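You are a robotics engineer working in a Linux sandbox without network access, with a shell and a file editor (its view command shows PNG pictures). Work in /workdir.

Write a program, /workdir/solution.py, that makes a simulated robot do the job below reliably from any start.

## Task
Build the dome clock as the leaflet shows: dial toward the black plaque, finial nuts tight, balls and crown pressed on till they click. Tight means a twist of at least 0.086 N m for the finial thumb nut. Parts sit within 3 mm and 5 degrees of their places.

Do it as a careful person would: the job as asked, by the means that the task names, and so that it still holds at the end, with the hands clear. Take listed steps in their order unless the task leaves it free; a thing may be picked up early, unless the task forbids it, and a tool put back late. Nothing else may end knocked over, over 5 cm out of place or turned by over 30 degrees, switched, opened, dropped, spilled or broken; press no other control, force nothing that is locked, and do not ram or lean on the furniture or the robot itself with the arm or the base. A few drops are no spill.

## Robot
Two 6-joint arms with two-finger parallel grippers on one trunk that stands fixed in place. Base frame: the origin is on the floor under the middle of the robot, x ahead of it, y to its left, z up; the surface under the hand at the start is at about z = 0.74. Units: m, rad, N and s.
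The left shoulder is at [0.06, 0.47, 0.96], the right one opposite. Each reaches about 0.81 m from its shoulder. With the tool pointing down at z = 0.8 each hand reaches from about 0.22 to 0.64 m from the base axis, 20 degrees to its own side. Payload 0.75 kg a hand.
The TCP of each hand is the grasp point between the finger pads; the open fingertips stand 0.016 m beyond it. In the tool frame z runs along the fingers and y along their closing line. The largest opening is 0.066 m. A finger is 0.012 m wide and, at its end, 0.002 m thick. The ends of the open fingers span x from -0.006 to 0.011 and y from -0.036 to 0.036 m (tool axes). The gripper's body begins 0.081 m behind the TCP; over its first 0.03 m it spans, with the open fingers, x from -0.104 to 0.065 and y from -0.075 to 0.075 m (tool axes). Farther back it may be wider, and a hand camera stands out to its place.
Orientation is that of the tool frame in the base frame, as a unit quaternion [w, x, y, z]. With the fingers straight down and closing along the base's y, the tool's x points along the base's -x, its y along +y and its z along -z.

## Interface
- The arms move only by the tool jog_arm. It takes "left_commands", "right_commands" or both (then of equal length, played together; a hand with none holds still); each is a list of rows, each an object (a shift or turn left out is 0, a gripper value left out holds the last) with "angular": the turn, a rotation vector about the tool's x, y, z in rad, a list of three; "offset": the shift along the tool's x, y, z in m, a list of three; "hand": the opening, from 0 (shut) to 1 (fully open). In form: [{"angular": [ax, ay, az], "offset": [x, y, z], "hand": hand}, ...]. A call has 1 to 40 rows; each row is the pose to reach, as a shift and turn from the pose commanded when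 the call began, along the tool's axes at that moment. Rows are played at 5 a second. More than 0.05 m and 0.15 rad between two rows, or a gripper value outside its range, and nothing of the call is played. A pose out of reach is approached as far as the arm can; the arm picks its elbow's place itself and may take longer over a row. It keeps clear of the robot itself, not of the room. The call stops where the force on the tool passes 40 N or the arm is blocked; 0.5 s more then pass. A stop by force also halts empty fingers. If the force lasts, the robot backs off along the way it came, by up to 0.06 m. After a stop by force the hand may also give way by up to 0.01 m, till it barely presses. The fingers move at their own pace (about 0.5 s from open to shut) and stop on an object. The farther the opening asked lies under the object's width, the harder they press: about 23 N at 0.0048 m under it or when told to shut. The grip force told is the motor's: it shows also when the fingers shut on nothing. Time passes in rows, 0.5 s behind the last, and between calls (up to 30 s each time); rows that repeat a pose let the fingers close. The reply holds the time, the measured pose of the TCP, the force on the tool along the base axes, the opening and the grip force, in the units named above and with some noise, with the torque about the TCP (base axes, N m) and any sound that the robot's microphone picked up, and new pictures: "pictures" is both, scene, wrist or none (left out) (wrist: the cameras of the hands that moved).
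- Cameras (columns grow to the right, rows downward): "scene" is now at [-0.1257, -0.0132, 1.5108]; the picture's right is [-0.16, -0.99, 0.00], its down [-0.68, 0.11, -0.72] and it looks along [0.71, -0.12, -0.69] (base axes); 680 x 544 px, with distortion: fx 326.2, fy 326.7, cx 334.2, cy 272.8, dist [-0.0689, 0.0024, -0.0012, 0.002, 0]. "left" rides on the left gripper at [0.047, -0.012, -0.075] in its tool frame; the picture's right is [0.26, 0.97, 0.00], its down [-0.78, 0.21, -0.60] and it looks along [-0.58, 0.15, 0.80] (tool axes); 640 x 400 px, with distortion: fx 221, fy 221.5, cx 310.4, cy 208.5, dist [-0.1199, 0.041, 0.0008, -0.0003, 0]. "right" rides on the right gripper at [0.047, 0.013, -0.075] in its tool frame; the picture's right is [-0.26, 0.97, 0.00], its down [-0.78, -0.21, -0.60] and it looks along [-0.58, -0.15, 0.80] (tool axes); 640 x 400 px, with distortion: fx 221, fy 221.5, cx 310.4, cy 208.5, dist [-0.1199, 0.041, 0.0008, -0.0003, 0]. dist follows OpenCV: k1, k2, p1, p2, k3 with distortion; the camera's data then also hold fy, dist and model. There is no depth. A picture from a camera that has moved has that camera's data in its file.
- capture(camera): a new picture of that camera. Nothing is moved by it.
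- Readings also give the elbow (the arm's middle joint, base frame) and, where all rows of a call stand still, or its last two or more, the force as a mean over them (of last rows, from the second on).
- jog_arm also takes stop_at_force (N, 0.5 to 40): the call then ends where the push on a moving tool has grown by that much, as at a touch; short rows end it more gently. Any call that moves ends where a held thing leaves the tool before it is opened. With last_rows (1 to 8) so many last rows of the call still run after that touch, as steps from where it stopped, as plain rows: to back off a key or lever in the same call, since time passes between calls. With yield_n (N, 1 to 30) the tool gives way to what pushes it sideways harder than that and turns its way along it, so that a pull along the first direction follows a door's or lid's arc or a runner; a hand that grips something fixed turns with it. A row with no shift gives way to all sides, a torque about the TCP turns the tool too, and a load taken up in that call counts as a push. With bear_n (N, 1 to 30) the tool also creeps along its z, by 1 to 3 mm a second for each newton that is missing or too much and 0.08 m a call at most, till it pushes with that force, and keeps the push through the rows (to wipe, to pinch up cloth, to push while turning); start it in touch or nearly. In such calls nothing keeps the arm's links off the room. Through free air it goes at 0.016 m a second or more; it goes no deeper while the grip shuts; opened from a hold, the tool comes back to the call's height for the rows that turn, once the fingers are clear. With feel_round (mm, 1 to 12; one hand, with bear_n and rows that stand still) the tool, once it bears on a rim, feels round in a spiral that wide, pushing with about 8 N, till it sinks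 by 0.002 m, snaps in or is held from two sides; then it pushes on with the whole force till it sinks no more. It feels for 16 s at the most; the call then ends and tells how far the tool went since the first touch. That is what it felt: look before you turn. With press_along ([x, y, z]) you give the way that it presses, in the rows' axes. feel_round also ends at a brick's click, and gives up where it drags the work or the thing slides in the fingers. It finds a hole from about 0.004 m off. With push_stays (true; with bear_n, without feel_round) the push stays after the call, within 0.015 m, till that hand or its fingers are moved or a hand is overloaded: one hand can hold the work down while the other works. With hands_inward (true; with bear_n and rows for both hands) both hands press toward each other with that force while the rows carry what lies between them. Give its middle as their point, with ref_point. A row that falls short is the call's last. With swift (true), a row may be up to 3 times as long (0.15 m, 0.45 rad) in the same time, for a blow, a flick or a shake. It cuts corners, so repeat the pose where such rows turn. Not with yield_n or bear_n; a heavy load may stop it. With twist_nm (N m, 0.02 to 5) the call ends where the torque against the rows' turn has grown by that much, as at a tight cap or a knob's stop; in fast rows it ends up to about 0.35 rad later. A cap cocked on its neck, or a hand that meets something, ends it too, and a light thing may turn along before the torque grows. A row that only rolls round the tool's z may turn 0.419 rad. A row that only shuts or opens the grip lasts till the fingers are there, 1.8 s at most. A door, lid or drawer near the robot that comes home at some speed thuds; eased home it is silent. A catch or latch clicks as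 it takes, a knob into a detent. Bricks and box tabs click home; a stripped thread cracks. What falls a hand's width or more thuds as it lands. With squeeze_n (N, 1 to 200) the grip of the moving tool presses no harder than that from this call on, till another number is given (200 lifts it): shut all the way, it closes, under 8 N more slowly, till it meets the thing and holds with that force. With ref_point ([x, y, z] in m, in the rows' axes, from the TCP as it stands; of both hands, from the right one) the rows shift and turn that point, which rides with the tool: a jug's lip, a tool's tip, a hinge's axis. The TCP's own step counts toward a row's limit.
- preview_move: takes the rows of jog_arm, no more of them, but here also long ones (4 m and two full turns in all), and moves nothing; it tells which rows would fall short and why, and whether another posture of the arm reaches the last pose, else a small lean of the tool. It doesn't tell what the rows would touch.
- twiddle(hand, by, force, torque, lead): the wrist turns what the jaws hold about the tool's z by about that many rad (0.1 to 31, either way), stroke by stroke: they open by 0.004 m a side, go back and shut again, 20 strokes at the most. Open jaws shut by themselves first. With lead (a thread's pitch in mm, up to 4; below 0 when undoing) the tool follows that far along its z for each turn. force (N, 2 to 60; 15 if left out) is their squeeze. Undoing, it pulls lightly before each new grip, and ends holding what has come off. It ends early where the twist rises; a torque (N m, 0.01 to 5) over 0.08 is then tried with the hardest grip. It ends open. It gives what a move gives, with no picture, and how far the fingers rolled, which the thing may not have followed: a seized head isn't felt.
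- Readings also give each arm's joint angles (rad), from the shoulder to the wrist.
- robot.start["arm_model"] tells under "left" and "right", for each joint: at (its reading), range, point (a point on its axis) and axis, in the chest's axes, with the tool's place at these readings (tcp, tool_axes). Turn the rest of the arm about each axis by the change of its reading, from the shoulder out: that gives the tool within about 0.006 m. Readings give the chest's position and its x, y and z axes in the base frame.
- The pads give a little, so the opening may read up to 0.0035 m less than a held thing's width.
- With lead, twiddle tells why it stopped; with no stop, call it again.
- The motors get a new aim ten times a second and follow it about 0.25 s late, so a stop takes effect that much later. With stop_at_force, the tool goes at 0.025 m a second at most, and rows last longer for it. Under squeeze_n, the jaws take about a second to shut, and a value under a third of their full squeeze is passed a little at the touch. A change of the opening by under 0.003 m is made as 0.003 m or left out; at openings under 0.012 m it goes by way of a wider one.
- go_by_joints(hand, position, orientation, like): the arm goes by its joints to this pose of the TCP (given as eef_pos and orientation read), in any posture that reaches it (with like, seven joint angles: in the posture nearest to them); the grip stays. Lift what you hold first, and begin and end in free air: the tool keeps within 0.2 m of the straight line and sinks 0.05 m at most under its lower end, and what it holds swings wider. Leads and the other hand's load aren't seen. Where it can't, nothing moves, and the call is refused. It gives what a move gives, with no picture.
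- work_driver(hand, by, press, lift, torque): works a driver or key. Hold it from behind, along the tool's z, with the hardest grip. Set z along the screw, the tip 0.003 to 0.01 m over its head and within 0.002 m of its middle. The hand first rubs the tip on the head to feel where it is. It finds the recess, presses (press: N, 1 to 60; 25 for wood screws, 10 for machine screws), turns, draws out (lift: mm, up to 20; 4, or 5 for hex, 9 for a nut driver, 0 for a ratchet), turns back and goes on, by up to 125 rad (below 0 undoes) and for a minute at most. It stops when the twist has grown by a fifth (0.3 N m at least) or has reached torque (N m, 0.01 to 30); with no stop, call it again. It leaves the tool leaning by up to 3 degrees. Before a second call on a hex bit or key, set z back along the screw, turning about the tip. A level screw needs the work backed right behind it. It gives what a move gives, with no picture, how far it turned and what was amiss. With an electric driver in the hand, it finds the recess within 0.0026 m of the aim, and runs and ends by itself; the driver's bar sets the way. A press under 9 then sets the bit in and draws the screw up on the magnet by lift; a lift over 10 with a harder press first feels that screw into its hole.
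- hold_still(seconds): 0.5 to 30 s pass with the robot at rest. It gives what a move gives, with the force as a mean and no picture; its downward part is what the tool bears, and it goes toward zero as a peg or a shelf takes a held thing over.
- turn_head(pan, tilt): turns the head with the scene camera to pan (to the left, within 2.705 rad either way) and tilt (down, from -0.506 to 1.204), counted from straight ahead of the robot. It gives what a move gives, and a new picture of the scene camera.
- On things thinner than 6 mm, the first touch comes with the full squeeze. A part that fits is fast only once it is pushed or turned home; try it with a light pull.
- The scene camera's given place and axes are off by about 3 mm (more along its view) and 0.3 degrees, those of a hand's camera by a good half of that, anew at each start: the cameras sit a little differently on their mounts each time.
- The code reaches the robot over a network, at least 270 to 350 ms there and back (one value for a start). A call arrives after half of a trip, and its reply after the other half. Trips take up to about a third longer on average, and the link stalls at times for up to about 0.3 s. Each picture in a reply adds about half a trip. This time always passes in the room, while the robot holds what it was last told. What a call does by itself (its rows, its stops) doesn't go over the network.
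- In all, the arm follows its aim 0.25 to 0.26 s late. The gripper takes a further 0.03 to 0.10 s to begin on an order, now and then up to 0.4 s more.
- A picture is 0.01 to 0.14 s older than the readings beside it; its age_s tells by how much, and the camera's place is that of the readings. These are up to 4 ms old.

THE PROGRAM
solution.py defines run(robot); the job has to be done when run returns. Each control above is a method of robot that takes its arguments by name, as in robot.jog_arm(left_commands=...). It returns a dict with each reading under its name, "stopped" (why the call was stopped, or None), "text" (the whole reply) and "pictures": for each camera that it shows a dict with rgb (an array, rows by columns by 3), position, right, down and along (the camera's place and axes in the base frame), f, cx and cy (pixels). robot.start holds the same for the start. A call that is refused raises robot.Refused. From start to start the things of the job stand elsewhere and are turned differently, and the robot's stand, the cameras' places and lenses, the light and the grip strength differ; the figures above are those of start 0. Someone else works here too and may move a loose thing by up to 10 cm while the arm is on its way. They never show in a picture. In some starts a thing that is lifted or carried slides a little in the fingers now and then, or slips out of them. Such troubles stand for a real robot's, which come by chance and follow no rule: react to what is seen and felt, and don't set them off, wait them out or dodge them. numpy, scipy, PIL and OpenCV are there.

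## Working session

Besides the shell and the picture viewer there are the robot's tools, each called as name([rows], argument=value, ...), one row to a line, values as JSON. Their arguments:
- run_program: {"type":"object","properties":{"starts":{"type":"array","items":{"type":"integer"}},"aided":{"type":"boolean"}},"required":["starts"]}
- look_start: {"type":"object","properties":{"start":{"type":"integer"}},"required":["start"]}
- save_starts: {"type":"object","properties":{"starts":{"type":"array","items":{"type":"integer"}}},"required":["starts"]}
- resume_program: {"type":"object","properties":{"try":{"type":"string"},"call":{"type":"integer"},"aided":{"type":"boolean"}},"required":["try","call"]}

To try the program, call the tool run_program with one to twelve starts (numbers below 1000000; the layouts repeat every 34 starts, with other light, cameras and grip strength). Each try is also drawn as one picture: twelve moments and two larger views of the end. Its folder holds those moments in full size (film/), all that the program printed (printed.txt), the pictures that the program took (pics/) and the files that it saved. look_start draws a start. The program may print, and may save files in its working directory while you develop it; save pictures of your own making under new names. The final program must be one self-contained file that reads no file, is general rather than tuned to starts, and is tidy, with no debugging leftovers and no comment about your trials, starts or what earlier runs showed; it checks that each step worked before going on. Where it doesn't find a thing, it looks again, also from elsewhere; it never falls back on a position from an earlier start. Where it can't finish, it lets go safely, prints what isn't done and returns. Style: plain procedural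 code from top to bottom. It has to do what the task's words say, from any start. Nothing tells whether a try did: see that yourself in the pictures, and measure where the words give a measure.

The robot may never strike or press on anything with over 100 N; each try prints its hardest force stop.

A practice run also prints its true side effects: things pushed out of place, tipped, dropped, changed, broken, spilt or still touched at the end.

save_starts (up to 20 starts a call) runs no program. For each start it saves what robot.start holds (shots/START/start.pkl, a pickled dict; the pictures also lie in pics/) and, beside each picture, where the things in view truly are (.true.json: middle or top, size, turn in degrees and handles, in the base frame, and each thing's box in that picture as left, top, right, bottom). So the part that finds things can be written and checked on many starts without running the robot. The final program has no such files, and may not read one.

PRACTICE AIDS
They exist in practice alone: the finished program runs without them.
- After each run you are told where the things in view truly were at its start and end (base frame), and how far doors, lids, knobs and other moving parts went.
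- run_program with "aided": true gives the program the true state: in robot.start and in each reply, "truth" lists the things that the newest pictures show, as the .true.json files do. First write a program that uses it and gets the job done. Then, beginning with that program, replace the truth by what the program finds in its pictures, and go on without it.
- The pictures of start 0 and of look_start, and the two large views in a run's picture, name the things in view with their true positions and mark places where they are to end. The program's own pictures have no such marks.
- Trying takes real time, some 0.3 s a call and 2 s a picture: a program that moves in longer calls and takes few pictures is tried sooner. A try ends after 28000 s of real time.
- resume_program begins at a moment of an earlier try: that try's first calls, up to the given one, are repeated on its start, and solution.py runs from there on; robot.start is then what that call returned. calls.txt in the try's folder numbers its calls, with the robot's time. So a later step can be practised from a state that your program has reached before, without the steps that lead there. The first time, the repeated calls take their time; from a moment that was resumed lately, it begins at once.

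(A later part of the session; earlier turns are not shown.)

run_program(starts=[436,437,438,439,440,441,442,443,444,445,446,447], aided=true)

```text
start 436: the program ran to its end; ended at 2603 s after 1357 calls; force stops 0; side effects: none; picture: runs/052_start436/film.png
truly, at the start (base frame, m): clock base middle [0.472, -0.036, 0.796], turned -85.0 degrees; pendulum middle [0.637, 0.042, 0.772], turned -71.0 degrees; clock pillar middle [0.519, 0.323, 0.783], turned -107.0 degrees; clock pillar middle [0.503, 0.27, 0.783], turned -107.0 degrees; clock platform middle [0.565, 0.273, 0.766], turned -107.0 degrees; clock movement middle [0.617, -0.092, 0.776], turned 143.0 degrees; glass dome middle [0.523, -0.275, 0.851], turned 58.0 degrees; pendulum ball middle [0.313, -0.069, 0.749], turned -78.0 degrees; pendulum ball middle [0.321, 0.068, 0.749], turned 134.0 degrees; pendulum ball middle [0.35, 0.185, 0.749], turned 178.0 degrees; pendulum ball middle [0.294, 0.153, 0.749], turned -68.0 degrees; finial thumb nut middle [0.351, 0.0, 0.748], turned 171.0 degrees; finial thumb nut middle [0.369, -0.22, 0.748], turned -87.0 degrees; clock crown middle [0.361, -0.435, 0.748], turned -76.0 degrees; clock parts board middle [0.495, 0.242, 0.751], turned -107.0 degrees; crown block middle [0.36, -0.34, 0.749], turned -90.0 degrees
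truly, at the end (base frame, m): clock base middle [0.329, -0.005, 0.796], turned -67.0 degrees; pendulum middle [0.33, -0.005, 0.8], turned -158.0 degrees; clock pillar middle [0.349, -0.05, 0.803], turned -159.0 degrees; clock pillar middle [0.312, 0.04, 0.803], turned -113.0 degrees; clock platform middle [0.33, -0.004, 0.844], turned 113.0 degrees; clock movement middle [0.328, -0.005, 0.878], turned -68.0 degrees; glass dome middle [0.331, -0.004, 0.871], turned 110.0 degrees; pendulum ball middle [0.307, 0.005, 0.796], turned 94.0 degrees; pendulum ball middle [0.32, -0.028, 0.796], turned 157.0 degrees; pendulum ball middle [0.353, -0.014, 0.796], turned -145.0 degrees; pendulum ball middle [0.339, 0.019, 0.796], turned -33.0 degrees; finial thumb nut middle [0.311, 0.041, 0.856], turned 9.0 degrees; finial thumb nut middle [0.349, -0.05, 0.856], turned -85.0 degrees; clock crown middle [0.33, -0.005, 0.922], turned -143.0 degrees; crown block middle [0.36, -0.34, 0.749], turned -90.0 degrees
INJECT SEAT ['ball', 'movement']
DROP ball 3 3
!! 280 At the balls: the ball slipped from the fingers.
!! 751 At the platform: the platform is not where it was.
DROP movement 1
!! 1231 At the movement: the movement slipped from the fingers.
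calls 1356 sim 2603 real 2743

start 437: the program ran to its end; ended at 2412 s after 1240 calls; force stops 0; side effects: none; picture: runs/052_start437/film.png
truly, at the start (base frame, m): clock base middle [0.318, 0.016, 0.796], turned -80.0 degrees; pendulum middle [0.569, 0.225, 0.772], turned -27.0 degrees; clock pillar middle [0.407, 0.4, 0.783], turned -94.0 degrees; clock pillar middle [0.403, 0.345, 0.783], turned -94.0 degrees; clock platform middle [0.462, 0.361, 0.766], turned -94.0 degrees; clock movement middle [0.267, -0.157, 0.776], turned -3.0 degrees; glass dome middle [0.525, -0.314, 0.851], turned 59.0 degrees; pendulum ball middle [0.553, 0.321, 0.749], turned 120.0 degrees; pendulum ball middle [0.57, 0.11, 0.749], turned 117.0 degrees; pendulum ball middle [0.249, 0.169, 0.749], turned -124.0 degrees; pendulum ball middle [0.499, 0.0, 0.749], turned -4.0 degrees; finial thumb nut middle [0.389, -0.221, 0.748], turned 103.0 degrees; finial thumb nut middle [0.488, -0.119, 0.748], turned -78.0 degrees; clock crown middle [0.444, -0.096, 0.748], turned -113.0 degrees; clock parts board middle [0.401, 0.316, 0.751], turned -94.0 degrees; crown block middle [0.31, -0.24, 0.749], turned -90.0 degrees
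truly, at the end (base frame, m): clock base middle [0.316, 0.02, 0.796], turned -81.0 degrees; pendulum middle [0.317, 0.02, 0.8], turned -82.0 degrees; clock pillar middle [0.325, -0.028, 0.803], turned -146.0 degrees; clock pillar middle [0.31, 0.068, 0.803], turned -119.0 degrees; clock platform middle [0.317, 0.02, 0.844], turned -81.0 degrees; clock movement middle [0.315, 0.02, 0.878], turned -81.0 degrees; glass dome middle [0.318, 0.021, 0.871], turned 98.0 degrees; pendulum ball middle [0.302, 0.0, 0.796], turned 148.0 degrees; pendulum ball middle [0.332, 0.04, 0.796], turned -11.0 degrees; pendulum ball middle [0.297, 0.035, 0.796], turned 51.0 degrees; pendulum ball middle [0.337, 0.005, 0.796], turned 50.0 degrees; finial thumb nut middle [0.31, 0.068, 0.856], turned -121.0 degrees; finial thumb nut middle [0.325, -0.029, 0.856], turned -75.0 degrees; clock crown middle [0.317, 0.021, 0.922], turned -61.0 degrees; crown block middle [0.31, -0.24, 0.749], turned -90.0 degrees; clock parts board middle [0.4, 0.316, 0.751], turned -94.0 degrees
INJECT SEAT ['pillar', 'crown']
DROP pillar 1 2
!! 530 At the pillars: the pillar slipped from the fingers.
!! 1071 At the crown: the crown is not where it was.
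DROP crown 0
!! 1142 At the crown: the crown slipped from the fingers.
calls 1239 sim 2412 real 2467

start 438: the program ran to its end; ended at 2401 s after 1259 calls; force stops 0; side effects: none; picture: runs/052_start438/film.png
truly, at the start (base frame, m): clock base middle [0.504, 0.114, 0.796], turned -145.0 degrees; pendulum middle [0.447, 0.535, 0.772], turned 21.0 degrees; clock pillar middle [0.508, 0.442, 0.783], turned -88.0 degrees; clock pillar middle [0.51, 0.386, 0.783], turned -88.0 degrees; clock platform middle [0.567, 0.409, 0.766], turned -88.0 degrees; clock movement middle [0.453, -0.091, 0.776], turned 30.0 degrees; glass dome middle [0.573, -0.306, 0.851], turned 139.0 degrees; pendulum ball middle [0.472, 0.254, 0.757], turned 50.0 degrees; pendulum ball middle [0.396, 0.282, 0.749], turned 76.0 degrees; pendulum ball middle [0.381, 0.352, 0.749], turned -135.0 degrees; pendulum ball middle [0.383, 0.477, 0.749], turned 158.0 degrees; finial thumb nut middle [0.363, 0.106, 0.748], turned 7.0 degrees; finial thumb nut middle [0.352, 0.25, 0.748], turned 116.0 degrees; clock crown middle [0.633, -0.154, 0.748], turned 77.0 degrees; crown block middle [0.41, -0.19, 0.749], turned -90.0 degrees; clock parts board middle [0.511, 0.357, 0.751], turned -88.0 degrees
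truly, at the end (base frame, m): clock base middle [0.367, 0.003, 0.796], turned -79.0 degrees; pendulum middle [0.368, 0.003, 0.8], turned 10.0 degrees; clock pillar middle [0.377, -0.045, 0.803], turned 148.0 degrees; clock pillar middle [0.358, 0.052, 0.803], turned -136.0 degrees; clock platform middle [0.368, 0.003, 0.844], turned -79.0 degrees; clock movement middle [0.367, 0.003, 0.878], turned -79.0 degrees; glass dome middle [0.368, 0.004, 0.871], turned -180.0 degrees; pendulum ball middle [0.348, 0.017, 0.796], turned -134.0 degrees; pendulum ball middle [0.389, -0.011, 0.796], turned 11.0 degrees; pendulum ball middle [0.382, 0.024, 0.796], turned -43.0 degrees; pendulum ball middle [0.354, -0.018, 0.796], turned -39.0 degrees; finial thumb nut middle [0.377, -0.045, 0.856], turned -159.0 degrees; finial thumb nut middle [0.359, 0.051, 0.856], turned 170.0 degrees; clock crown middle [0.369, 0.004, 0.922], turned -105.0 degrees
INJECT SEAT ['nut', 'platform']
DROP platform 3
!! 702 At the platform: the platform slipped from the fingers.
DROP nut 1 3
!! 759 At the nuts: the nut slipped from the fingers.
calls 1258 sim 2401 real 2678

start 439: the program ran to its end; ended at 2435 s after 1298 calls; force stops 0; side effects: none; picture: runs/052_start439/film.png
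truly, at the start (base frame, m): clock base middle [0.517, 0.094, 0.796], turned -86.0 degrees; pendulum middle [0.286, 0.218, 0.772], turned -159.0 degrees; clock pillar middle [0.375, 0.51, 0.783], turned -95.0 degrees; clock pillar middle [0.369, 0.454, 0.783], turned -95.0 degrees; clock platform middle [0.429, 0.469, 0.766], turned -95.0 degrees; clock movement middle [0.5, 0.247, 0.776], turned -123.0 degrees; glass dome middle [0.566, -0.183, 0.851], turned 170.0 degrees; pendulum ball middle [0.496, 0.329, 0.749], turned 151.0 degrees; pendulum ball middle [0.51, 0.414, 0.749], turned -127.0 degrees; pendulum ball middle [0.549, 0.335, 0.749], turned 76.0 degrees; pendulum ball middle [0.264, 0.121, 0.749], turned 89.0 degrees; finial thumb nut middle [0.376, 0.104, 0.748], turned -20.0 degrees; finial thumb nut middle [0.421, -0.063, 0.748], turned -160.0 degrees; clock crown middle [0.287, 0.05, 0.748], turned 30.0 degrees; crown block middle [0.31, -0.14, 0.749], turned -90.0 degrees; clock parts board middle [0.367, 0.425, 0.751], turned -95.0 degrees
truly, at the end (base frame, m): clock base middle [0.309, -0.005, 0.796], turned -109.0 degrees; pendulum middle [0.31, -0.006, 0.8], turned -108.0 degrees; clock pillar middle [0.295, -0.052, 0.803], turned -156.0 degrees; clock pillar middle [0.327, 0.04, 0.803], turned -147.0 degrees; clock platform middle [0.31, -0.006, 0.844], turned 71.0 degrees; clock movement middle [0.309, -0.006, 0.878], turned -109.0 degrees; glass dome middle [0.311, -0.004, 0.871], turned -165.0 degrees; pendulum ball middle [0.322, -0.028, 0.796], turned 87.0 degrees; pendulum ball middle [0.333, 0.005, 0.796], turned 123.0 degrees; pendulum ball middle [0.288, -0.017, 0.796], turned -31.0 degrees; pendulum ball middle [0.299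, 0.016, 0.796], turned -152.0 degrees; finial thumb nut middle [0.326, 0.041, 0.856], turned -160.0 degrees; finial thumb nut middle [0.294, -0.052, 0.856], turned -65.0 degrees; clock crown middle [0.311, -0.007, 0.922], turned -127.0 degrees; clock parts board middle [0.367, 0.425, 0.751], turned -95.0 degrees
INJECT SEAT ['movement', 'pendulum']
DROP pendulum 1
!! 174 At the pendulum: the pendulum slipped from the fingers.
DROP movement 3
!! 1159 At the movement: the movement slipped from the fingers.
calls 1294 sim 2435 real 2778

start 440: the program ran to its end; ended at 3081 s after 1508 calls; force stops 0; side effects: clock crown on the floor; picture: runs/052_start440/film.png
truly, at the start (base frame, m): clock base middle [0.49, -0.001, 0.796], turned 78.0 degrees; pendulum middle [0.391, 0.307, 0.78], turned -130.0 degrees; clock pillar middle [0.511, 0.415, 0.783], turned -122.0 degrees; clock pillar middle [0.481, 0.368, 0.783], turned -122.0 degrees; clock platform middle [0.541, 0.355, 0.766], turned -122.0 degrees; clock movement middle [0.374, -0.308, 0.776], turned 15.0 degrees; glass dome middle [0.42, -0.18, 0.851], turned -91.0 degrees; pendulum ball middle [0.257, 0.065, 0.749], turned -15.0 degrees; pendulum ball middle [0.37, 0.528, 0.749], turned 179.0 degrees; pendulum ball middle [0.279, 0.299, 0.749], turned 164.0 degrees; pendulum ball middle [0.46, 0.155, 0.749], turned -37.0 degrees; finial thumb nut middle [0.296, 0.002, 0.748], turned -135.0 degrees; finial thumb nut middle [0.351, 0.117, 0.748], turned 61.0 degrees; clock crown middle [0.351, -0.046, 0.748], turned -43.0 degrees; crown block middle [0.31, -0.24, 0.749], turned -90.0 degrees; clock parts board middle [0.465, 0.344, 0.751], turned -122.0 degrees
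truly, at the end (base frame, m): clock base middle [0.31, 0.01, 0.796], turned 59.0 degrees; pendulum middle [0.309, 0.011, 0.8], turned 150.0 degrees; clock pillar middle [0.284, -0.031, 0.803], turned 177.0 degrees; clock pillar middle [0.334, 0.052, 0.803], turned 177.0 degrees; clock platform middle [0.308, 0.011, 0.844], turned 59.0 degrees; clock movement middle [0.31, 0.01, 0.878], turned 58.0 degrees; glass dome middle [0.42, -0.18, 0.851], turned -91.0 degrees; pendulum ball middle [0.302, 0.035, 0.796], turned -59.0 degrees; pendulum ball middle [0.333, 0.017, 0.796], turned -134.0 degrees; pendulum ball middle [0.284, 0.004, 0.796], turned -3.0 degrees; pendulum ball middle [0.315, -0.013, 0.796], turned -95.0 degrees; finial thumb nut middle [0.284, -0.031, 0.856], turned 95.0 degrees; finial thumb nut middle [0.334, 0.053, 0.856], turned 38.0 degrees; clock parts board middle [0.465, 0.344, 0.751], turned -122.0 degrees; crown block middle [0.31, -0.24, 0.749], turned -90.0 degrees; leaflet middle [0.751, 0.13, 0.873], turned -102.0 degrees
INJECT SEAT ['crown', 'ball']
DROP ball 1 0
!! 289 At the balls: the ball slipped from the fingers.
!! 750 At the platform: the platform is not where it was.
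!! 1194 At the crown: the crown slipped from the fingers.
DROP crown 3
!! 1261 At the crown: the crown slipped from the fingers.
!! 1390 At the crown: the crown is not to be found.
!! 1507 At the crown: the crown is not to be found.
FAILED at the crown
calls 1507 sim 3081 real 3194

start 441: the program ran to its end; ended at 2706 s after 1385 calls; force stops 0; side effects: none; picture: runs/052_start441/film.png
truly, at the start (base frame, m): clock base middle [0.432, 0.041, 0.796], turned 5.0 degrees; pendulum middle [0.54, 0.323, 0.772], turned 17.0 degrees; clock pillar middle [0.391, 0.482, 0.783], turned -112.0 degrees; clock pillar middle [0.37, 0.43, 0.783], turned -112.0 degrees; clock platform middle [0.431, 0.428, 0.766], turned -112.0 degrees; clock movement middle [0.358, -0.11, 0.776], turned 108.0 degrees; glass dome middle [0.502, -0.305, 0.851], turned 65.0 degrees; pendulum ball middle [0.357, 0.288, 0.757], turned 37.0 degrees; pendulum ball middle [0.318, 0.035, 0.749], turned -124.0 degrees; pendulum ball middle [0.232, 0.031, 0.749], turned 4.0 degrees; pendulum ball middle [0.304, 0.126, 0.749], turned 33.0 degrees; finial thumb nut middle [0.507, -0.149, 0.748], turned -142.0 degrees; finial thumb nut middle [0.395, 0.163, 0.748], turned -135.0 degrees; clock crown middle [0.361, -0.27, 0.748], turned 158.0 degrees; crown block middle [0.31, -0.19, 0.749], turned -90.0 degrees; clock parts board middle [0.358, 0.404, 0.751], turned -112.0 degrees
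truly, at the end (base frame, m): clock base middle [0.314, 0.007, 0.796], turned -72.0 degrees; pendulum middle [0.315, 0.007, 0.8], turned -72.0 degrees; clock pillar middle [0.329, -0.039, 0.803], turned 159.0 degrees; clock pillar middle [0.299, 0.054, 0.803], turned -141.0 degrees; clock platform middle [0.315, 0.007, 0.844], turned 108.0 degrees; clock movement middle [0.313, 0.006, 0.878], turned -72.0 degrees; glass dome middle [0.315, 0.008, 0.871], turned 98.0 degrees; pendulum ball middle [0.303, -0.015, 0.796], turned 133.0 degrees; pendulum ball middle [0.337, -0.004, 0.796], turned -110.0 degrees; pendulum ball middle [0.326, 0.03, 0.796], turned -156.0 degrees; pendulum ball middle [0.292, 0.019, 0.796], turned -173.0 degrees; finial thumb nut middle [0.329, -0.04, 0.856], turned -76.0 degrees; finial thumb nut middle [0.3, 0.054, 0.856], turned -2.0 degrees; clock crown middle [0.315, 0.007, 0.922], turned -85.0 degrees; clock parts board middle [0.358, 0.403, 0.751], turned -112.0 degrees
INJECT SEAT ['platform', 'pillar']
DROP pillar 2 2
!! 643 At the pillars: the pillar slipped from the fingers.
!! 718 At the platform: the platform is not where it was.
DROP platform 0
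!! 764 At the platform: the platform slipped from the fingers.
!! 1169 At the movement: the fingers didn't shut on the movement.
calls 1384 sim 2705 real 2960

start 442: the program ran to its end; ended at 2463 s after 1299 calls; force stops 0; side effects: none; picture: runs/052_start442/film.png
truly, at the start (base frame, m): clock base middle [0.615, -0.067, 0.796], turned 2.0 degrees; pendulum middle [0.465, 0.044, 0.772], turned 25.0 degrees; clock pillar middle [0.45, 0.317, 0.783], turned -98.0 degrees; clock pillar middle [0.442, 0.261, 0.783], turned -98.0 degrees; clock platform middle [0.502, 0.274, 0.766], turned -98.0 degrees; clock movement middle [0.441, -0.118, 0.776], turned 53.0 degrees; glass dome middle [0.626, -0.333, 0.851], turned -145.0 degrees; pendulum ball middle [0.503, -0.105, 0.749], turned 106.0 degrees; pendulum ball middle [0.363, 0.02, 0.749], turned -75.0 degrees; pendulum ball middle [0.63, 0.115, 0.749], turned 76.0 degrees; pendulum ball middle [0.609, 0.351, 0.749], turned 34.0 degrees; finial thumb nut middle [0.431, -0.213, 0.748], turned -145.0 degrees; finial thumb nut middle [0.354, -0.051, 0.748], turned -8.0 degrees; clock crown middle [0.366, -0.146, 0.748], turned 83.0 degrees; clock parts board middle [0.438, 0.233, 0.751], turned -98.0 degrees; crown block middle [0.41, -0.34, 0.749], turned -90.0 degrees
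truly, at the end (base frame, m): clock base middle [0.368, 0.008, 0.796], turned 89.0 degrees; pendulum middle [0.367, 0.008, 0.8], turned 178.0 degrees; clock pillar middle [0.367, -0.041, 0.803], turned -39.0 degrees; clock pillar middle [0.368, 0.057, 0.803], turned -116.0 degrees; clock platform middle [0.367, 0.008, 0.844], turned -91.0 degrees; clock movement middle [0.368, 0.008, 0.878], turned 89.0 degrees; glass dome middle [0.367, 0.009, 0.871], turned -101.0 degrees; pendulum ball middle [0.349, -0.009, 0.796], turned 74.0 degrees; pendulum ball middle [0.35, 0.027, 0.796], turned -63.0 degrees; pendulum ball middle [0.386, 0.025, 0.796], turned 43.0 degrees; finial thumb nut middle [0.368, 0.057, 0.856], turned -128.0 degrees; finial thumb nut middle [0.367, -0.041, 0.856], turned -148.0 degrees; clock crown middle [0.366, 0.009, 0.922], turned -104.0 degrees; crown block middle [0.41, -0.34, 0.749], turned -90.0 degrees
INJECT SEAT ['pendulum', 'nut']
DROP pendulum 2
!! 312 At the pendulum: the pendulum slipped from the fingers.
DROP nut 2 1
!! 834 At the nuts: the nut slipped from the fingers.
calls 1296 sim 2463 real 2690

start 443: the program ran to its end; ended at 3307 s after 1669 calls; force stops 0; side effects: clock works is still touched; picture: runs/052_start443/film.png
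truly, at the start (base frame, m): clock base middle [0.501, -0.049, 0.796], turned -168.0 degrees; pendulum middle [0.336, -0.001, 0.772], turned -47.0 degrees; clock pillar middle [0.5, 0.318, 0.783], turned -93.0 degrees; clock pillar middle [0.497, 0.262, 0.783], turned -93.0 degrees; clock platform middle [0.556, 0.28, 0.766], turned -93.0 degrees; clock movement middle [0.344, -0.17, 0.776], turned 43.0 degrees; glass dome middle [0.541, -0.409, 0.851], turned 131.0 degrees; pendulum ball middle [0.366, 0.313, 0.749], turned -112.0 degrees; pendulum ball middle [0.238, 0.099, 0.749], turned 43.0 degrees; pendulum ball middle [0.295, 0.172, 0.749], turned 121.0 degrees; pendulum ball middle [0.278, 0.386, 0.749], turned 13.0 degrees; finial thumb nut middle [0.307, -0.234, 0.748], turned 159.0 degrees; finial thumb nut middle [0.457, -0.23, 0.748], turned 128.0 degrees; clock crown middle [0.398, -0.315, 0.748], turned 7.0 degrees; crown block middle [0.31, -0.29, 0.749], turned -90.0 degrees; clock parts board middle [0.496, 0.233, 0.751], turned -93.0 degrees
truly, at the end (base frame, m): clock base middle [0.305, 0.011, 0.796], turned -123.0 degrees; pendulum middle [0.306, 0.011, 0.8], turned -33.0 degrees; clock pillar middle [0.279, -0.03, 0.803], turned -156.0 degrees; clock pillar middle [0.333, 0.052, 0.803], turned -157.0 degrees; clock platform middle [0.306, 0.01, 0.844], turned -122.0 degrees; clock movement middle [0.212, 0.066, 0.77], turned -91.0 degrees; glass dome middle [0.541, -0.409, 0.851], turned 131.0 degrees; pendulum ball middle [0.281, 0.006, 0.796], turned -54.0 degrees; pendulum ball middle [0.301, 0.035, 0.796], turned 129.0 degrees; pendulum ball middle [0.311, -0.014, 0.796], turned 133.0 degrees; pendulum ball middle [0.33, 0.016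, 0.796], turned 114.0 degrees; finial thumb nut middle [0.279, -0.031, 0.856], turned -27.0 degrees; finial thumb nut middle [0.333, 0.052, 0.856], turned -140.0 degrees; clock crown middle [0.398, -0.315, 0.748], turned 7.0 degrees; crown block middle [0.31, -0.29, 0.749], turned -90.0 degrees; clock parts board middle [0.496, 0.233, 0.751], turned -93.0 degrees
INJECT SEAT ['ball', 'movement']
DROP ball 2 0
!! 248 At the balls: the ball slipped from the fingers.
!! 790 At the platform: the platform is not where it was.
DROP movement 0
!! 1441 At the movement: the movement slipped from the fingers.
!! 1539 At the movement: the movement is not to be found.
!! 1625 At the movement: the movement is not to be found.
!! 1669 At the movement: no hand can stand the movement up.
FAILED at the movement
calls 1669 sim 3306 real 4256

start 444: the program ran to its end; ended at 2572 s after 1382 calls; force stops 0; side effects: none; picture: runs/052_start444/film.png
truly, at the start (base frame, m): clock base middle [0.573, 0.013, 0.796], turned 131.0 degrees; pendulum middle [0.489, 0.494, 0.772], turned 24.0 degrees; clock pillar middle [0.433, 0.341, 0.783], turned -92.0 degrees; clock pillar middle [0.431, 0.285, 0.783], turned -92.0 degrees; clock platform middle [0.49, 0.303, 0.766], turned -92.0 degrees; clock movement middle [0.325, -0.011, 0.776], turned -83.0 degrees; glass dome middle [0.638, -0.314, 0.851], turned 58.0 degrees; pendulum ball middle [0.621, 0.339, 0.749], turned 52.0 degrees; pendulum ball middle [0.582, 0.23, 0.749], turned -117.0 degrees; pendulum ball middle [0.368, 0.073, 0.749], turned 67.0 degrees; pendulum ball middle [0.407, -0.061, 0.749], turned 57.0 degrees; finial thumb nut middle [0.427, -0.01, 0.748], turned 160.0 degrees; finial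 thumb nut middle [0.577, -0.157, 0.748], turned 99.0 degrees; clock crown middle [0.368, -0.319, 0.748], turned 33.0 degrees; crown block middle [0.41, -0.24, 0.749], turned -90.0 degrees; clock parts board middle [0.43, 0.256, 0.751], turned -92.0 degrees
truly, at the end (base frame, m): clock base middle [0.383, 0.006, 0.796], turned 102.0 degrees; pendulum middle [0.382, 0.007, 0.8], turned 12.0 degrees; clock pillar middle [0.393, -0.041, 0.803], turned -7.0 degrees; clock pillar middle [0.372, 0.055, 0.803], turned -126.0 degrees; clock platform middle [0.382, 0.007, 0.844], turned -78.0 degrees; clock movement middle [0.384, 0.008, 0.878], turned 102.0 degrees; glass dome middle [0.383, 0.007, 0.871], turned 101.0 degrees; pendulum ball middle [0.403, -0.007, 0.796], turned 14.0 degrees; pendulum ball middle [0.396, 0.027, 0.796], turned -136.0 degrees; pendulum ball middle [0.368, -0.014, 0.796], turned -10.0 degrees; pendulum ball middle [0.361, 0.02, 0.796], turned -68.0 degrees; finial thumb nut middle [0.372, 0.054, 0.856], turned -159.0 degrees; finial thumb nut middle [0.392, -0.042, 0.856], turned -76.0 degrees; clock crown middle [0.382, 0.008, 0.922], turned -103.0 degrees
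INJECT SEAT ['pillar', 'crown']
DROP pillar 1 2
!! 730 At the pillars: the pillar slipped from the fingers.
DROP crown 3
!! 1280 At the crown: the crown slipped from the fingers.
calls 1379 sim 2572 real 2731

start 445: the program ran to its end; ended at 2411 s after 1266 calls; force stops 0; side effects: none; picture: runs/052_start445/film.png
truly, at the start (base frame, m): clock base middle [0.344, -0.008, 0.796], turned 99.0 degrees; pendulum middle [0.304, 0.488, 0.772], turned -58.0 degrees; clock pillar middle [0.355, 0.371, 0.783], turned -92.0 degrees; clock pillar middle [0.353, 0.315, 0.783], turned -92.0 degrees; clock platform middle [0.412, 0.334, 0.766], turned -92.0 degrees; clock movement middle [0.485, 0.021, 0.776], turned -16.0 degrees; glass dome middle [0.422, -0.354, 0.851], turned -18.0 degrees; pendulum ball middle [0.276, 0.25, 0.757], turned 72.0 degrees; pendulum ball middle [0.235, 0.422, 0.749], turned 3.0 degrees; pendulum ball middle [0.397, 0.17, 0.757], turned 122.0 degrees; pendulum ball middle [0.542, 0.082, 0.749], turned 52.0 degrees; finial thumb nut middle [0.222, 0.048, 0.748], turned -48.0 degrees; finial thumb nut middle [0.25, -0.361, 0.748], turned 88.0 degrees; clock crown middle [0.341, -0.218, 0.748], turned 36.0 degrees; clock parts board middle [0.352, 0.286, 0.751], turned -92.0 degrees; crown block middle [0.26, -0.24, 0.749], turned -90.0 degrees
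truly, at the end (base frame, m): clock base middle [0.341, -0.015, 0.796], turned 95.0 degrees; pendulum middle [0.34, -0.016, 0.8], turned -176.0 degrees; clock pillar middle [0.344, -0.064, 0.803], turned 4.0 degrees; clock pillar middle [0.335, 0.034, 0.803], turned -148.0 degrees; clock platform middle [0.34, -0.015, 0.844], turned 95.0 degrees; clock movement middle [0.342, -0.016, 0.878], turned 95.0 degrees; glass dome middle [0.341, -0.016, 0.871], turned 17.0 degrees; pendulum ball middle [0.324, -0.035, 0.796], turned -146.0 degrees; pendulum ball middle [0.356, 0.003, 0.796], turned -162.0 degrees; pendulum ball middle [0.321, 0.0, 0.796], turned -126.0 degrees; finial thumb nut middle [0.336, 0.033, 0.856], turned 49.0 degrees; finial thumb nut middle [0.344, -0.064, 0.856], turned -112.0 degrees; clock crown middle [0.34, -0.016, 0.922], turned -104.0 degrees; crown block middle [0.26, -0.24, 0.749], turned -90.0 degrees; clock parts board middle [0.352, 0.286, 0.751], turned -92.0 degrees
INJECT SEAT ['nut', 'platform']
!! 422 At the balls: the ball slipped from the fingers.
DROP platform 0
!! 678 At the platform: the platform slipped from the fingers.
DROP nut 2 2
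!! 764 At the nuts: the nut slipped from the fingers.
calls 1263 sim 2411 real 2668

start 446: the program ran to its end; ended at 2722 s after 1359 calls; force stops 0; side effects: none; picture: runs/052_start446/film.png
truly, at the start (base frame, m): clock base middle [0.391, -0.087, 0.796], turned 161.0 degrees; pendulum middle [0.564, -0.042, 0.772], turned -177.0 degrees; clock pillar middle [0.459, 0.255, 0.783], turned -72.0 degrees; clock pillar middle [0.476, 0.202, 0.783], turned -72.0 degrees; clock platform middle [0.525, 0.24, 0.766], turned -72.0 degrees; clock movement middle [0.659, -0.195, 0.776], turned -153.0 degrees; glass dome middle [0.55, -0.393, 0.851], turned -161.0 degrees; pendulum ball middle [0.314, 0.285, 0.749], turned 170.0 degrees; pendulum ball middle [0.567, 0.042, 0.75], turned -104.0 degrees; pendulum ball middle [0.326, 0.155, 0.749], turned 122.0 degrees; pendulum ball middle [0.277, 0.087, 0.749], turned -60.0 degrees; finial thumb nut middle [0.34, -0.393, 0.748], turned -88.0 degrees; finial thumb nut middle [0.249, -0.034, 0.748], turned -10.0 degrees; clock crown middle [0.26, -0.361, 0.748], turned 144.0 degrees; clock parts board middle [0.485, 0.174, 0.751], turned -72.0 degrees; crown block middle [0.31, -0.29, 0.749], turned -90.0 degrees
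truly, at the end (base frame, m): clock base middle [0.308, -0.035, 0.796], turned 161.0 degrees; pendulum middle [0.308, -0.036, 0.8], turned -108.0 degrees; clock pillar middle [0.355, -0.051, 0.803], turned -103.0 degrees; clock pillar middle [0.261, -0.02, 0.803], turned -93.0 degrees; clock platform middle [0.307, -0.036, 0.844], turned -18.0 degrees; clock movement middle [0.308, -0.034, 0.878], turned 163.0 degrees; glass dome middle [0.309, -0.037, 0.871], turned -105.0 degrees; pendulum ball middle [0.286, -0.047, 0.796], turned 5.0 degrees; pendulum ball middle [0.33, -0.025, 0.796], turned -114.0 degrees; pendulum ball middle [0.319, -0.058, 0.796], turned 162.0 degrees; pendulum ball middle [0.297, -0.014, 0.796], turned -6.0 degrees; finial thumb nut middle [0.355, -0.052, 0.856], turned -85.0 degrees; finial thumb nut middle [0.262, -0.02, 0.856], turned -86.0 degrees; clock crown middle [0.308, -0.036, 0.922], turned -139.0 degrees; crown block middle [0.31, -0.29, 0.749], turned -90.0 degrees
INJECT SEAT ['movement', 'pendulum']
!! 153 At the pendulum: the pendulum slipped from the fingers.
DROP pendulum 0
!! 196 At the pendulum: the pendulum slipped from the fingers.
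!! 1161 At the movement: the movement slipped from the fingers.
DROP movement 2
!! 1233 At the movement: the movement slipped from the fingers.
calls 1356 sim 2722 real 2889

start 447: the program ran to its end; ended at 4371 s after 2113 calls; force stops 0; side effects: none; picture: runs/052_start447/film.png
truly, at the start (base frame, m): clock base middle [0.528, -0.096, 0.796], turned -90.0 degrees; pendulum middle [0.64, 0.065, 0.772], turned -57.0 degrees; clock pillar middle [0.5, 0.3, 0.783], turned -90.0 degrees; clock pillar middle [0.5, 0.244, 0.783], turned -90.0 degrees; clock platform middle [0.558, 0.265, 0.766], turned -90.0 degrees; clock movement middle [0.673, -0.171, 0.776], turned 145.0 degrees; glass dome middle [0.574, -0.317, 0.851], turned -62.0 degrees; pendulum ball middle [0.36, 0.138, 0.749], turned -135.0 degrees; pendulum ball middle [0.479, 0.056, 0.749], turned 159.0 degrees; pendulum ball middle [0.525, 0.174, 0.757], turned -151.0 degrees; pendulum ball middle [0.675, 0.217, 0.749], turned 22.0 degrees; finial thumb nut middle [0.405, -0.133, 0.748], turned 173.0 degrees; finial thumb nut middle [0.347, -0.278, 0.748], turned 20.0 degrees; clock crown middle [0.361, -0.202, 0.748], turned -57.0 degrees; crown block middle [0.41, -0.34, 0.749], turned -90.0 degrees; clock parts board middle [0.5, 0.215, 0.751], turned -90.0 degrees
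truly, at the end (base frame, m): clock base middle [0.375, 0.005, 0.796], turned -106.0 degrees; pendulum middle [0.376, 0.004, 0.8], turned -107.0 degrees; clock pillar middle [0.363, -0.042, 0.803], turned -137.0 degrees; clock pillar middle [0.389, 0.052, 0.803], turned -109.0 degrees; clock platform middle [0.376, 0.006, 0.844], turned -106.0 degrees; clock movement middle [0.374, 0.007, 0.878], turned -106.0 degrees; glass dome middle [0.377, 0.005, 0.871], turned -33.0 degrees; pendulum ball middle [0.364, 0.026, 0.796], turned -36.0 degrees; pendulum ball middle [0.388, -0.018, 0.796], turned -26.0 degrees; pendulum ball middle [0.354, -0.007, 0.796], turned 21.0 degrees; finial thumb nut middle [0.363, -0.042, 0.856], turned -110.0 degrees; finial thumb nut middle [0.39, 0.052, 0.856], turned 153.0 degrees; clock crown middle [0.376, 0.006, 0.922], turned -148.0 degrees; crown block middle [0.41, -0.34, 0.749], turned -90.0 degrees
INJECT SEAT ['crown', 'ball']
DROP ball 1 1
!! 252 At the balls: the ball slipped from the fingers.
!! 1115 At the platform: the platform is not where it was.
!! 1730 At the movement: the movement doesn't go on.
!! 1902 At the movement: the movement doesn't go on.
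DROP crown 2
!! 2004 At the crown: the crown slipped from the fingers.
calls 2106 sim 4370 real 4522
```

```bash
cd /workdir/runs/052_start447; grep -n "CHECKPOINT\|^##\|^!!\|DROP" log.txt | cut -c1-170
```

```text
2:## finding the parts
296:CHECKPOINT 0 88 | base:l [531.7 -94.3 741. ]y89.4t0.1; board:l [503.1 216.7 740.1]y-90.0t0.1; block:l [ 412.7 -338.8  740.1]y-0.2t0.0; platform:l [566.7 269.7 748.1]y
297:## placing the base
408:CHECKPOINT 1 159 | base:l [379.3   2.8 741.1]y-107.5t0.2; board:l [503.4 217.1 740.1]y-90.0t0.1; block:l [ 413.1 -338.8  740. ]y-0.1t0.0; platform:l [566.9 269.6 748.
409:## the pendulum
484:CHECKPOINT 2 206 | base:l [379.4   2.5 740.5]y-107.6t0.2; board:l [503.3 217.  740.1]y-90.0t0.1; block:l [ 413.1 -338.8  740. ]y-0.1t0.1; platform:l [566.9 269.7 748.
485:## the balls
567:DROP ball 1 1
569:!! 252 At the balls: the ball slipped from the fingers.
1998:CHECKPOINT 3 975 | base:l [378.9   2.7 740.4]y-105.8t0.4; board:l [503.4 216.9 740.1]y-90.1t0.1; block:l [ 412.9 -338.9  740.1]y-0.1t0.1; platform:l [567.3 269.7 748
1999:## turning the pendulum true
2085:CHECKPOINT 4 1022 | base:l [379.3   2.7 740.7]y-107.6t0.2; board:l [503.4 216.9 740.1]y-90.1t0.1; block:l [ 412.9 -338.9  740.2]y-0.1t0.1; platform:l [567.3 269.7 74
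2086:## the pillars
2203:CHECKPOINT 5 1096 | base:l [379.3   2.9 740.4]y-108.5t0.1; board:l [503.4 216.9 740. ]y-90.1t0.1; block:l [ 413.  -338.9  740.2]y-0.1t0.1; platform:l [567.3 269.7 74
2204:## the platform
2241:!! 1115 At the platform: the platform is not where it was.
2360:CHECKPOINT 6 1183 | base:l [379.    2.7 740.8]y-107.6t0.0; board:l [503.3 217.  740.1]y-90.0t0.1; block:l [ 412.9 -338.9  740.2]y-0.1t0.1; platform:b [379.    3.3 83
2361:## the nuts
2844:CHECKPOINT 7 1545 | base:l [379.    6.1 741. ]y-106.2t0.0; board:l [503.2 217.1 740.1]y-90.0t0.1; block:l [ 412.9 -338.9  740.1]y-0.1t0.1; platform:b [378.7   6.7 83
2845:## the movement
3157:!! 1730 At the movement: the movement doesn't go on.
3456:!! 1902 At the movement: the movement doesn't go on.
3599:CHECKPOINT 8 1979 | base:l [379.3   6.1 741.1]y-106.5t0.1; board:l [502.9 217.1 740.1]y-89.9t0.1; block:l [ 412.9 -339.   740.1]y-0.1t0.1; platform:b [379.2   6.5 83
3600:## the crown
3639:DROP crown 2
3641:!! 2004 At the crown: the crown slipped from the fingers.
3709:CHECKPOINT 9 2046 | base:l [379.1   6.2 741.2]y-106.4t0.0; board:l [502.9 217.2 740.1]y-89.9t0.1; block:l [ 412.9 -339.   740.1]y-0.1t0.1; platform:b [378.9   6.5 83
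3710:## the dome
3796:CHECKPOINT 10 2105 | base:l [379.1   6.1 741.5]y-106.1t0.0; board:l [502.9 217.2 740.1]y-89.9t0.1; block:l [ 412.9 -339.   740.1]y-0.1t0.1; platform:b [378.9   6.4 8
3797:## clearing the hands
3799:CHECKPOINT 11 2106 | base:l [379.1   6.1 741.5]y-106.1t0.0; board:l [502.9 217.2 740.1]y-89.9t0.1; block:l [ 412.9 -339.   740.1]y-0.1t0.1; platform:b [378.9   6.4 8
```

```bash
cd /workdir/runs/052_start443; grep -n "^##\|^!!\|DROP" log.txt | cut -c1-170; cat ../../dev/lg.py; cat ../../dev/pp.py
```

```text
2:## finding the parts
228:## placing the base
384:## the pendulum
455:## the balls
548:DROP ball 2 0
550:!! 248 At the balls: the ball slipped from the fingers.
1230:## turning the pendulum true
1321:## the pillars
1440:## the platform
1470:!! 790 At the platform: the platform is not where it was.
1611:## the nuts
2379:## the movement
2445:DROP movement 0
2447:!! 1441 At the movement: the movement slipped from the fingers.
2680:!! 1539 At the movement: the movement is not to be found.
2881:!! 1625 At the movement: the movement is not to be found.
2969:!! 1669 At the movement: no hand can stand the movement up.
"""lg.py run [from] [to] [T] [s]: compact log (s: steps only)"""
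import sys,re,glob
a=int(sys.argv[2]) if len(sys.argv)>2 else 0; b=int(sys.argv[3]) if len(sys.argv)>3 else 99999; n=0; out=[]; steps='s' in sys.argv[4:]
for l in open(glob.glob(f'/workdir/runs/{sys.argv[1]}*/log.txt')[0]):
    m=re.match(r' *(\d+) +[\d./]+ (\w+) ',l)
    if m: n=int(m.group(1))
    if not a<=n<=b: continue
    if steps and (m and not re.search(r"\['|stop",l) or l.startswith(('< notice','< lower','< align','< measure_held True','> bring','> preview','> leave'))): continue
    l=re.sub(r", 'press_along': \[[^]]*\]","",l.rstrip()); l=re.sub(r' T\[[^]]*\]','',l) if 'T' not in sys.argv[4:] else l; l=l.replace("{'pictures': 'wrist'}",'pic').replace('jog_ar','j'); l=re.sub(r' +',' ',l)
    l=re.sub(r' [\d.]+/\d+ ',' ',l); l=re.sub(r' g[\d.]+','',l) if 'g' not in sys.argv[4:] else l
    if l.startswith('<') and out and not steps: out[-1]+=' '+l
    else: out.append((f'{n} ' if steps and not m else '')+l)
print('\n'.join(x[:(700 if 'CHECKP' in x and 'c' in sys.argv[4:] else 30 if 'CHECKP' in x else 300)] for x in out))
"""pp.py run from to [cols] : contact sheet of a plain run's pictures"""
import sys,glob,json,cv2,numpy as np,os
d=glob.glob(f'/workdir/runs/{sys.argv[1]}*')[0]; 
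fs=sorted(glob.glob(d+'/pics/*.png'),key=lambda f:int(os.path.basename(f).split('_')[0]))
num=lambda f:int(os.path.basename(f).split('_')[0])
if ',' in sys.argv[2]: fs=[f for f in fs if num(f) in map(int,sys.argv[2].strip(',').split(','))]
else: fs=[f for f in fs if int(sys.argv[2])<=num(f)<=int(sys.argv[3])]
cols=int(sys.argv[4]) if len(sys.argv)>4 else 4; w=1400//cols; h=w*5//8
T=[]
for f in fs:
    im=cv2.imread(f)
    if 'scene' in f: im=im[120:345,160:520]
    im=cv2.resize(im,(w,h),interpolation=cv2.INTER_AREA); cv2.putText(im,os.path.basename(f)[:-4],(3,14),0,.5,(0,255,255),1); T.append(im)
while len(T)%cols: T.append(T[0]*0)
cv2.imwrite('/workdir/tmp/v.png',np.vstack([np.hstack(T[i:i+cols]) for i in range(0,len(T),cols)])); print(len(fs))
```

```bash
cd /workdir; python dev/lg.py 052_start447 1545 1640 | cut -c1-250
```

```text
1545 j1 R [373. -30. 905.] F[2.2, 3.8, -1.1] w65.7 pic < notice base < notice platform < notice platform < find_turn 2 [378.7 6.7 838. ]y73.8t0.0 < examine [378.7 6.7 838. ]y73.8t0.0
CHECKPOINT 7 1545 | base:l [37
## the movement
> check_front movement
1546 go_by_0 R [416.6 -59.5 905.1] F[3.5, 2.4, -1.7] w65.7
1547 go_by_0 R [ 543.6 -143. 905.5] F[-2.7, -2.4, 1.0] w65.7
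1548 go_by_0 R [ 586.4 -172.3 867.6] F[-3.4, -1.8, 0.9] w65.7
1549 j1 R [ 586.9 -172.3 867.8] F[-1.8, -2.0, 1.5] w65.7 pic < notice movement < front_evidence 0.26
1550 go_by_0 R [ 586.2 -171.8 993.8] F[0.1, -0.5, -1.7] w65.7
1551 go_by_0 R [ 615.9 -280.6 992.5] F[-6.6, -0.4, -1.2] w65.7
1552 j1 R [ 615.9 -280.3 992.6] F[-5.9, -0.3, -1.7] w65.7 pic < notice board base movement dome < front_evidence 0.82 < check_front movement:l [ 677. -171.8 739.7]y148.4t0.1
> check_front base
1553 go_by_0 R [ 213. -457.3 1114.7] F[2.1, 0.1, 1.7] w65.7
1554 go_by_0 L [314.3 29.8 867.3] F[-1.2, 3.1, 0.7] w66.0
1555 j1 L [314.6 28.9 867.4] F[-1.0, 3.7, 0.4] w66.0 pic < notice board base movement block crown < front_evidence 0.81 < check_front base:l [379. 6.4 741.4]y-106.2t0.0
> examine platform 0.0698
1556 go_by_0 L [367.7 13.8 913.1] F[-3.9, 7.0, -0.4] w66.0
1557 j1 L [367.6 13.6 913.3] F[-3.1, 6.4, -0.7] w66.0 pic < notice base
1558 go_by_0 L [ 215.3 458.6 1116.6] F[1.8, -0.9, 2.0] w66.0
1559 go_by_0 R [370.5 -29.9 904.7] F[-1.9, -1.8, 0.1] w65.7
1560 j1 R [370.8 -29.5 904.8] F[-2.6, -1.8, 0.6] w65.7 pic < notice base < notice platform < notice platform < find_turn 2 [378.8 6.9 838.1]y73.3t0.0 < examine [378.8 6.9 838.1]y73.3t0.0
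> seat_part movement platform [1] 0.0100 0.0700
> take dome <r c0.2 lean15 lean15>
1561 go_by_0 R [ 580.1 -318.4 1042.7] F[-5.4, -1.1, -2.1] w65.7
1562 j1 R [ 580.2 -318.6 1042.9] F[-5.8, -2.3, -2.6] w65.7 pic < notice movement dome
1563 j2 R [ 581.1 -318.5 1043.1] F[-1.5, -1.3, 0.6] w36.6
1564 j4 R [ 578.6 -313.6 997. ] F[3.2, 1.3, 0.4] w36.6
1565 j1 R [ 578.5 -313.6 996.8] F[2.4, 1.0, 1.3] w36.6 pic < notice movement dome
1566 j2 R [ 580.3 -314.6 982.8] F[1.0, 0.1, 1.3] w36.6
1567 j3 R [ 579.5 -316.3 972.2] F[1.0, -0.1, 1.8] w36.6
1568 j2 R [ 579.2 -315.4 966.5] F[-0.2, 0.1, 0.8] w36.6
1569 j2 R [ 579.8 -315.8 962.4] F[0.8, 1.3, 2.1] w36.6 < lower True miss [-0.1 0.5 0.1]
1570 j2 R [ 579.4 -315.9 961.6] F[0.2, -0.6, 3.8] w23.1
1571 j4 R [ 577. -317.8 965. ] F[1.4, 1.4, -6.0] w23.1
1572 j7 R [ 579.8 -315.5 1035.2] F[-6.8, -1.1, -6.0] w23.1
1573 j1 R [ 579.9 -315.5 1035.3] F[-5.2, -1.2, -6.0] w23.1 pic < measure_held True [ 59.6 0. 213.6]y-164.5t165.1
> set_down dome <r c0.2 lean15 lean15>
> bring dome <r c0.2 lean15 lean15> [ 530. -450. 740.]y-15.0t0.0
1574 j15 R [ 532.1 -451.1 1035. ] F[5.8, 0.8, -2.5] w23.1
1575 j1 R [ 532. -451.2 1035. ] F[5.1, 0.6, -3.3] w23.1 pic < notice movement < measure_held True [ 59.7 0. 213.5]y-164.5t165.1
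1576 j4 R [ 531.7 -448.4 986.8] F[0.4, -0.2, -2.1] w23.1
1577 j2 R [ 531.4 -449.5 969.8] F[0.4, 0.1, -1.7] w23.1
1578 j2 R [ 532.5 -451.7 965.3] F[-2.0, 0.3, -3.0] w23.1
1579 j2 R [ 533.8 -451.7 963.5] F[0.1, 0.4, -2.4] w23.1
1580 j2 R [ 533.9 -451.7 962.9] F[0.3, -0.2, -3.1] w23.1
1581 j2 R [ 535.1 -451.7 961.8] F[1.4, 0.9, 1.4] w23.1 < lower True miss [-3.2 0.3 -0.1]
> leave <r c0.2 lean15 lean15>
1582 j2 R [ 535.2 -451.7 961.9] F[-0.4, -0.3, -3.7] w23.1
1583 j2 R [ 535.6 -452.3 962.2] F[-1.5, 0.0, -1.1] w33.0
1584 j4 R [ 538. -452.6 983.2] F[1.3, -1.1, -1.8] w33.0
1585 j5 R [ 536.6 -453. 1051.1] F[0.8, 0.4, -0.9] w33.0
1586 j2 R [ 536.7 -453.1 1051.6] F[0.7, 0.3, -0.7] w66.0
1587 j1 R [ 536.7 -453. 1051.8] F[1.1, -0.2, -1.1] w66.0 pic < notice movement dome
> preview <r c7.4 lean40 lean40>
1588 go_by_0 R [379.2 5.6 970.4] F[-5.2, -5.3, -1.1] w66.0
1589 j1 R [379.2 5.7 970.6] F[-4.3, -4.3, -1.6] w66.0 pic < notice board base platform
> take movement <r c7.4 lean40 lean40>
1590 go_by_0 R [ 674.7 -176. 900.7] F[0.5, 0.1, 1.3] w66.0
1591 j1 R [ 674. -176.5 899.4] F[1.0, 0.0, 1.7] w66.0 pic < notice movement
1592 j2 R [ 673.3 -176.9 898.1] F[-2.7, -0.4, 0.7] w27.1
1593 j4 R [ 674.3 -173. 857.2] F[0.7, 0.0, 1.8] w27.1
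1594 j1 R [ 674.2 -173. 856.9] F[1.6, 0.1, 2.3] w27.1 pic < notice movement
1595 j2 R [ 672.9 -172.4 839.2] F[-0.2, 0.4, 0.9] w27.1
1596 j3 R [ 672.8 -172. 831.9] F[0.1, 0.1, 1.3] w27.1
1597 j3 R [ 672.6 -174.2 824.5] F[-0.1, 0.7, 0.7] w27.1
1598 j2 R [ 672.7 -174.4 820.8] F[-0.5, 0.0, 1.1] w27.1 < lower True miss [1. 0.8 0. ]
1599 j2 R [ 672.5 -174.1 820.5] F[-1.6, -0.2, 3.4] w12.5
1600 j4 R [ 672. -173.9 829. ] F[6.5, 3.7, -5.0] w12.5
1601 j6 R [ 671.5 -175.2 892.8] F[-0.2, 0.9, -5.0] w12.5
1602 j1 R [ 671.3 -175.2 893.5] F[0.2, 0.1, -3.6] w12.5 pic < measure_held False [48.1 0.2 65. ]y66.2t140.1
> bring movement <r c7.4 lean40 lean40> [378.8 7. 841.2]y-106.7t0.0
1603 go_by_0 R [ 380.8 2.1 1002.9] F[-5.5, -5.2, -3.8] w12.5
1604 j1 R [ 380.5 2. 1002.9] F[-5.6, -5.3, -3.3] w12.5 pic < notice board platform < measure_held False [48.1 0.2 65. ]y66.2t140.1
1605 j3 R [382.3 2.4 969.5] F[-0.7, 0.8, -1.4] w12.5
1606 j1 R [382.3 2.3 969.2] F[-0.5, 0.5, 0.2] w12.5 pic < notice board platform < measure_held False [48.1 0.2 65. ]y66.2t140.1
1607 j2 R [382.5 3.3 953.4] F[0.5, 0.1, -1.5] w12.5
1608 j1 R [382.1 3.5 952.7] F[1.2, -0.3, -0.3] w12.5 pic < notice board base platform < measure_held False [48.1 0.2 65. ]y66.2t140.1
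> let_down right [382. 3.5 922.1]y-46.5t140.1 0.0100 0.0000
1609 j3 R [381.9 4.3 944.5] F[0.5, -0.1, -1.4] w12.5
1610 j2 R [381.8 4.4 941. ] F[1.1, 0.4, -0.6] w12.5
1611 j2 R [381.4 4.6 935.3] F[1.4, 0.9, -0.2] w12.5 < lower True miss [ 0.4 -0.4 -13.2]
1612 j2 R [380.9 4.6 931.9] F[1.1, -0.8, 2.8] w12.5 < lower False miss [ 1. -0.5 -9.8]
1613 j3 R [380.9 4.5 931.8] F[-3.6, -4.2, 4.4] w12.5 < let_down False miss [ 1. -0.4 -9.7] short 0.0 q3 0.92
1614 j5 R [381.7 4.1 962.9] F[0.3, 1.8, -5.1] w12.5
1615 j2 R [382.4 3.6 960.4] F[6.4, 6.4, -1.9] w12.5
1616 j1 R [382.4 3.4 960.6] F[6.4, 5.9, -2.0] w12.5 pic < notice board base platform < measure_held True [49.8 -1.1 65.5]y66.0t140.4
1617 j2 R [378.2 2.9 964.8] F[-0.5, -0.1, -4.8] w12.5
1618 j2 R [381.6 6. 958.7] F[0.2, -0.4, -1.1] w12.5
> let_down right [380.3 4.1 923.6]y-46.2t140.4 0.0100 0.0000
1619 j3 R [380.1 4.3 948.6] F[0.0, 0.5, -0.5] w12.5
1620 j2 R [380.9 4.8 942.8] F[-0.8, 0.2, -0.8] w12.5
1621 j2 R [381.1 4.8 938.9] F[-0.3, 0.7, -1.0] w12.5 < lower True miss [ -1.2 -0.5 -15.3]
1622 j2 R [380.2 4.3 931.8] F[-4.4, -3.6, -2.1] w12.5
1623 j2 R [380.6 5.7 931.3] F[2.8, 0.8, 3.6] w12.5 < lower False miss [ 0.5 -1.6 -7.8]
1624 j3 R [380. 5.6 931.1] F[5.4, 5.9, 9.6] w12.5 < let_down False miss [ 1.5 -1.9 -7.6] short 0.0 q3 0.91
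1625 j5 R [379.4 2.7 961.8] F[0.3, -0.3, -4.7] w12.5
1626 j2 R [380.2 3.4 958.8] F[7.1, 5.7, -2.1] w12.5
1627 j1 R [380.1 3.4 958.9] F[5.9, 5.5, -2.0] w12.5 pic < notice board base platform < measure_held False [49.8 -1.1 65.5]y66.0t140.4
> let_down right [380.3 4.3 923.6]y-44.4t140.4 0.0100 0.0000
1628 j6 R [379.6 3.4 944.6] F[-3.0, -3.7, -2.3] w12.5
1629 j2 R [380.4 4.5 937.1] F[-5.0, -4.4, -2.2] w12.5
1630 j2 R [382. 6.4 934.8] F[0.5, 0.5, -0.4] w12.5 < lower True miss [ -1.8 -2. -11.2]
1631 j2 R [380.4 6.6 931.7] F[-5.5, -4.2, -1.5] w12.5
1632 j2 R [379.9 6.6 931.3] F[-2.9, -4.0, 2.5] w12.5 < lower False miss [ 0.7 -2.4 -7.7]
1633 j3 R [380.3 7. 931.1] F[0.8, -1.1, 7.0] w12.5 < let_down False miss [ 0.4 -2.8 -7.5] short 0.0 q3 0.86
1634 j5 R [381.3 4.5 970.3] F[-1.1, 0.2, -4.0] w12.5
1635 j3 R [379.7 4.8 960.4] F[7.2, 6.3, -2.2] w12.5
1636 j1 R [379.5 4.8 960.5] F[7.0, 6.4, -1.6] w12.5 pic < notice board platform < measure_held False [49.8 -1.1 65.5]y66.0t140.4
> let_down right [380.4 4.2 923.5]y-47.8t140.4 0.0100 0.0000
1637 j7 R [378.3 4.1 932.6] F[3.8, 4.0, -3.0] w12.5
1638 j2 R [379.2 5.5 932. ] F[4.2, 3.6, 1.4] w12.5 < lower False miss [ 2.2 -0.4 -8.4]
1639 j3 R [378. 7.8 930.8] F[3.2, 2.5, 6.3] w12.5 < lower False miss [ 3.1 -4.1 -7.4]
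1640 j3 R [377.8 8.3 930.6] F[2.2, 3.2, 8.7] w12.5 < let_down False miss [ 3.3 -4.7 -7.2] short 0.0 q3 0.94
```

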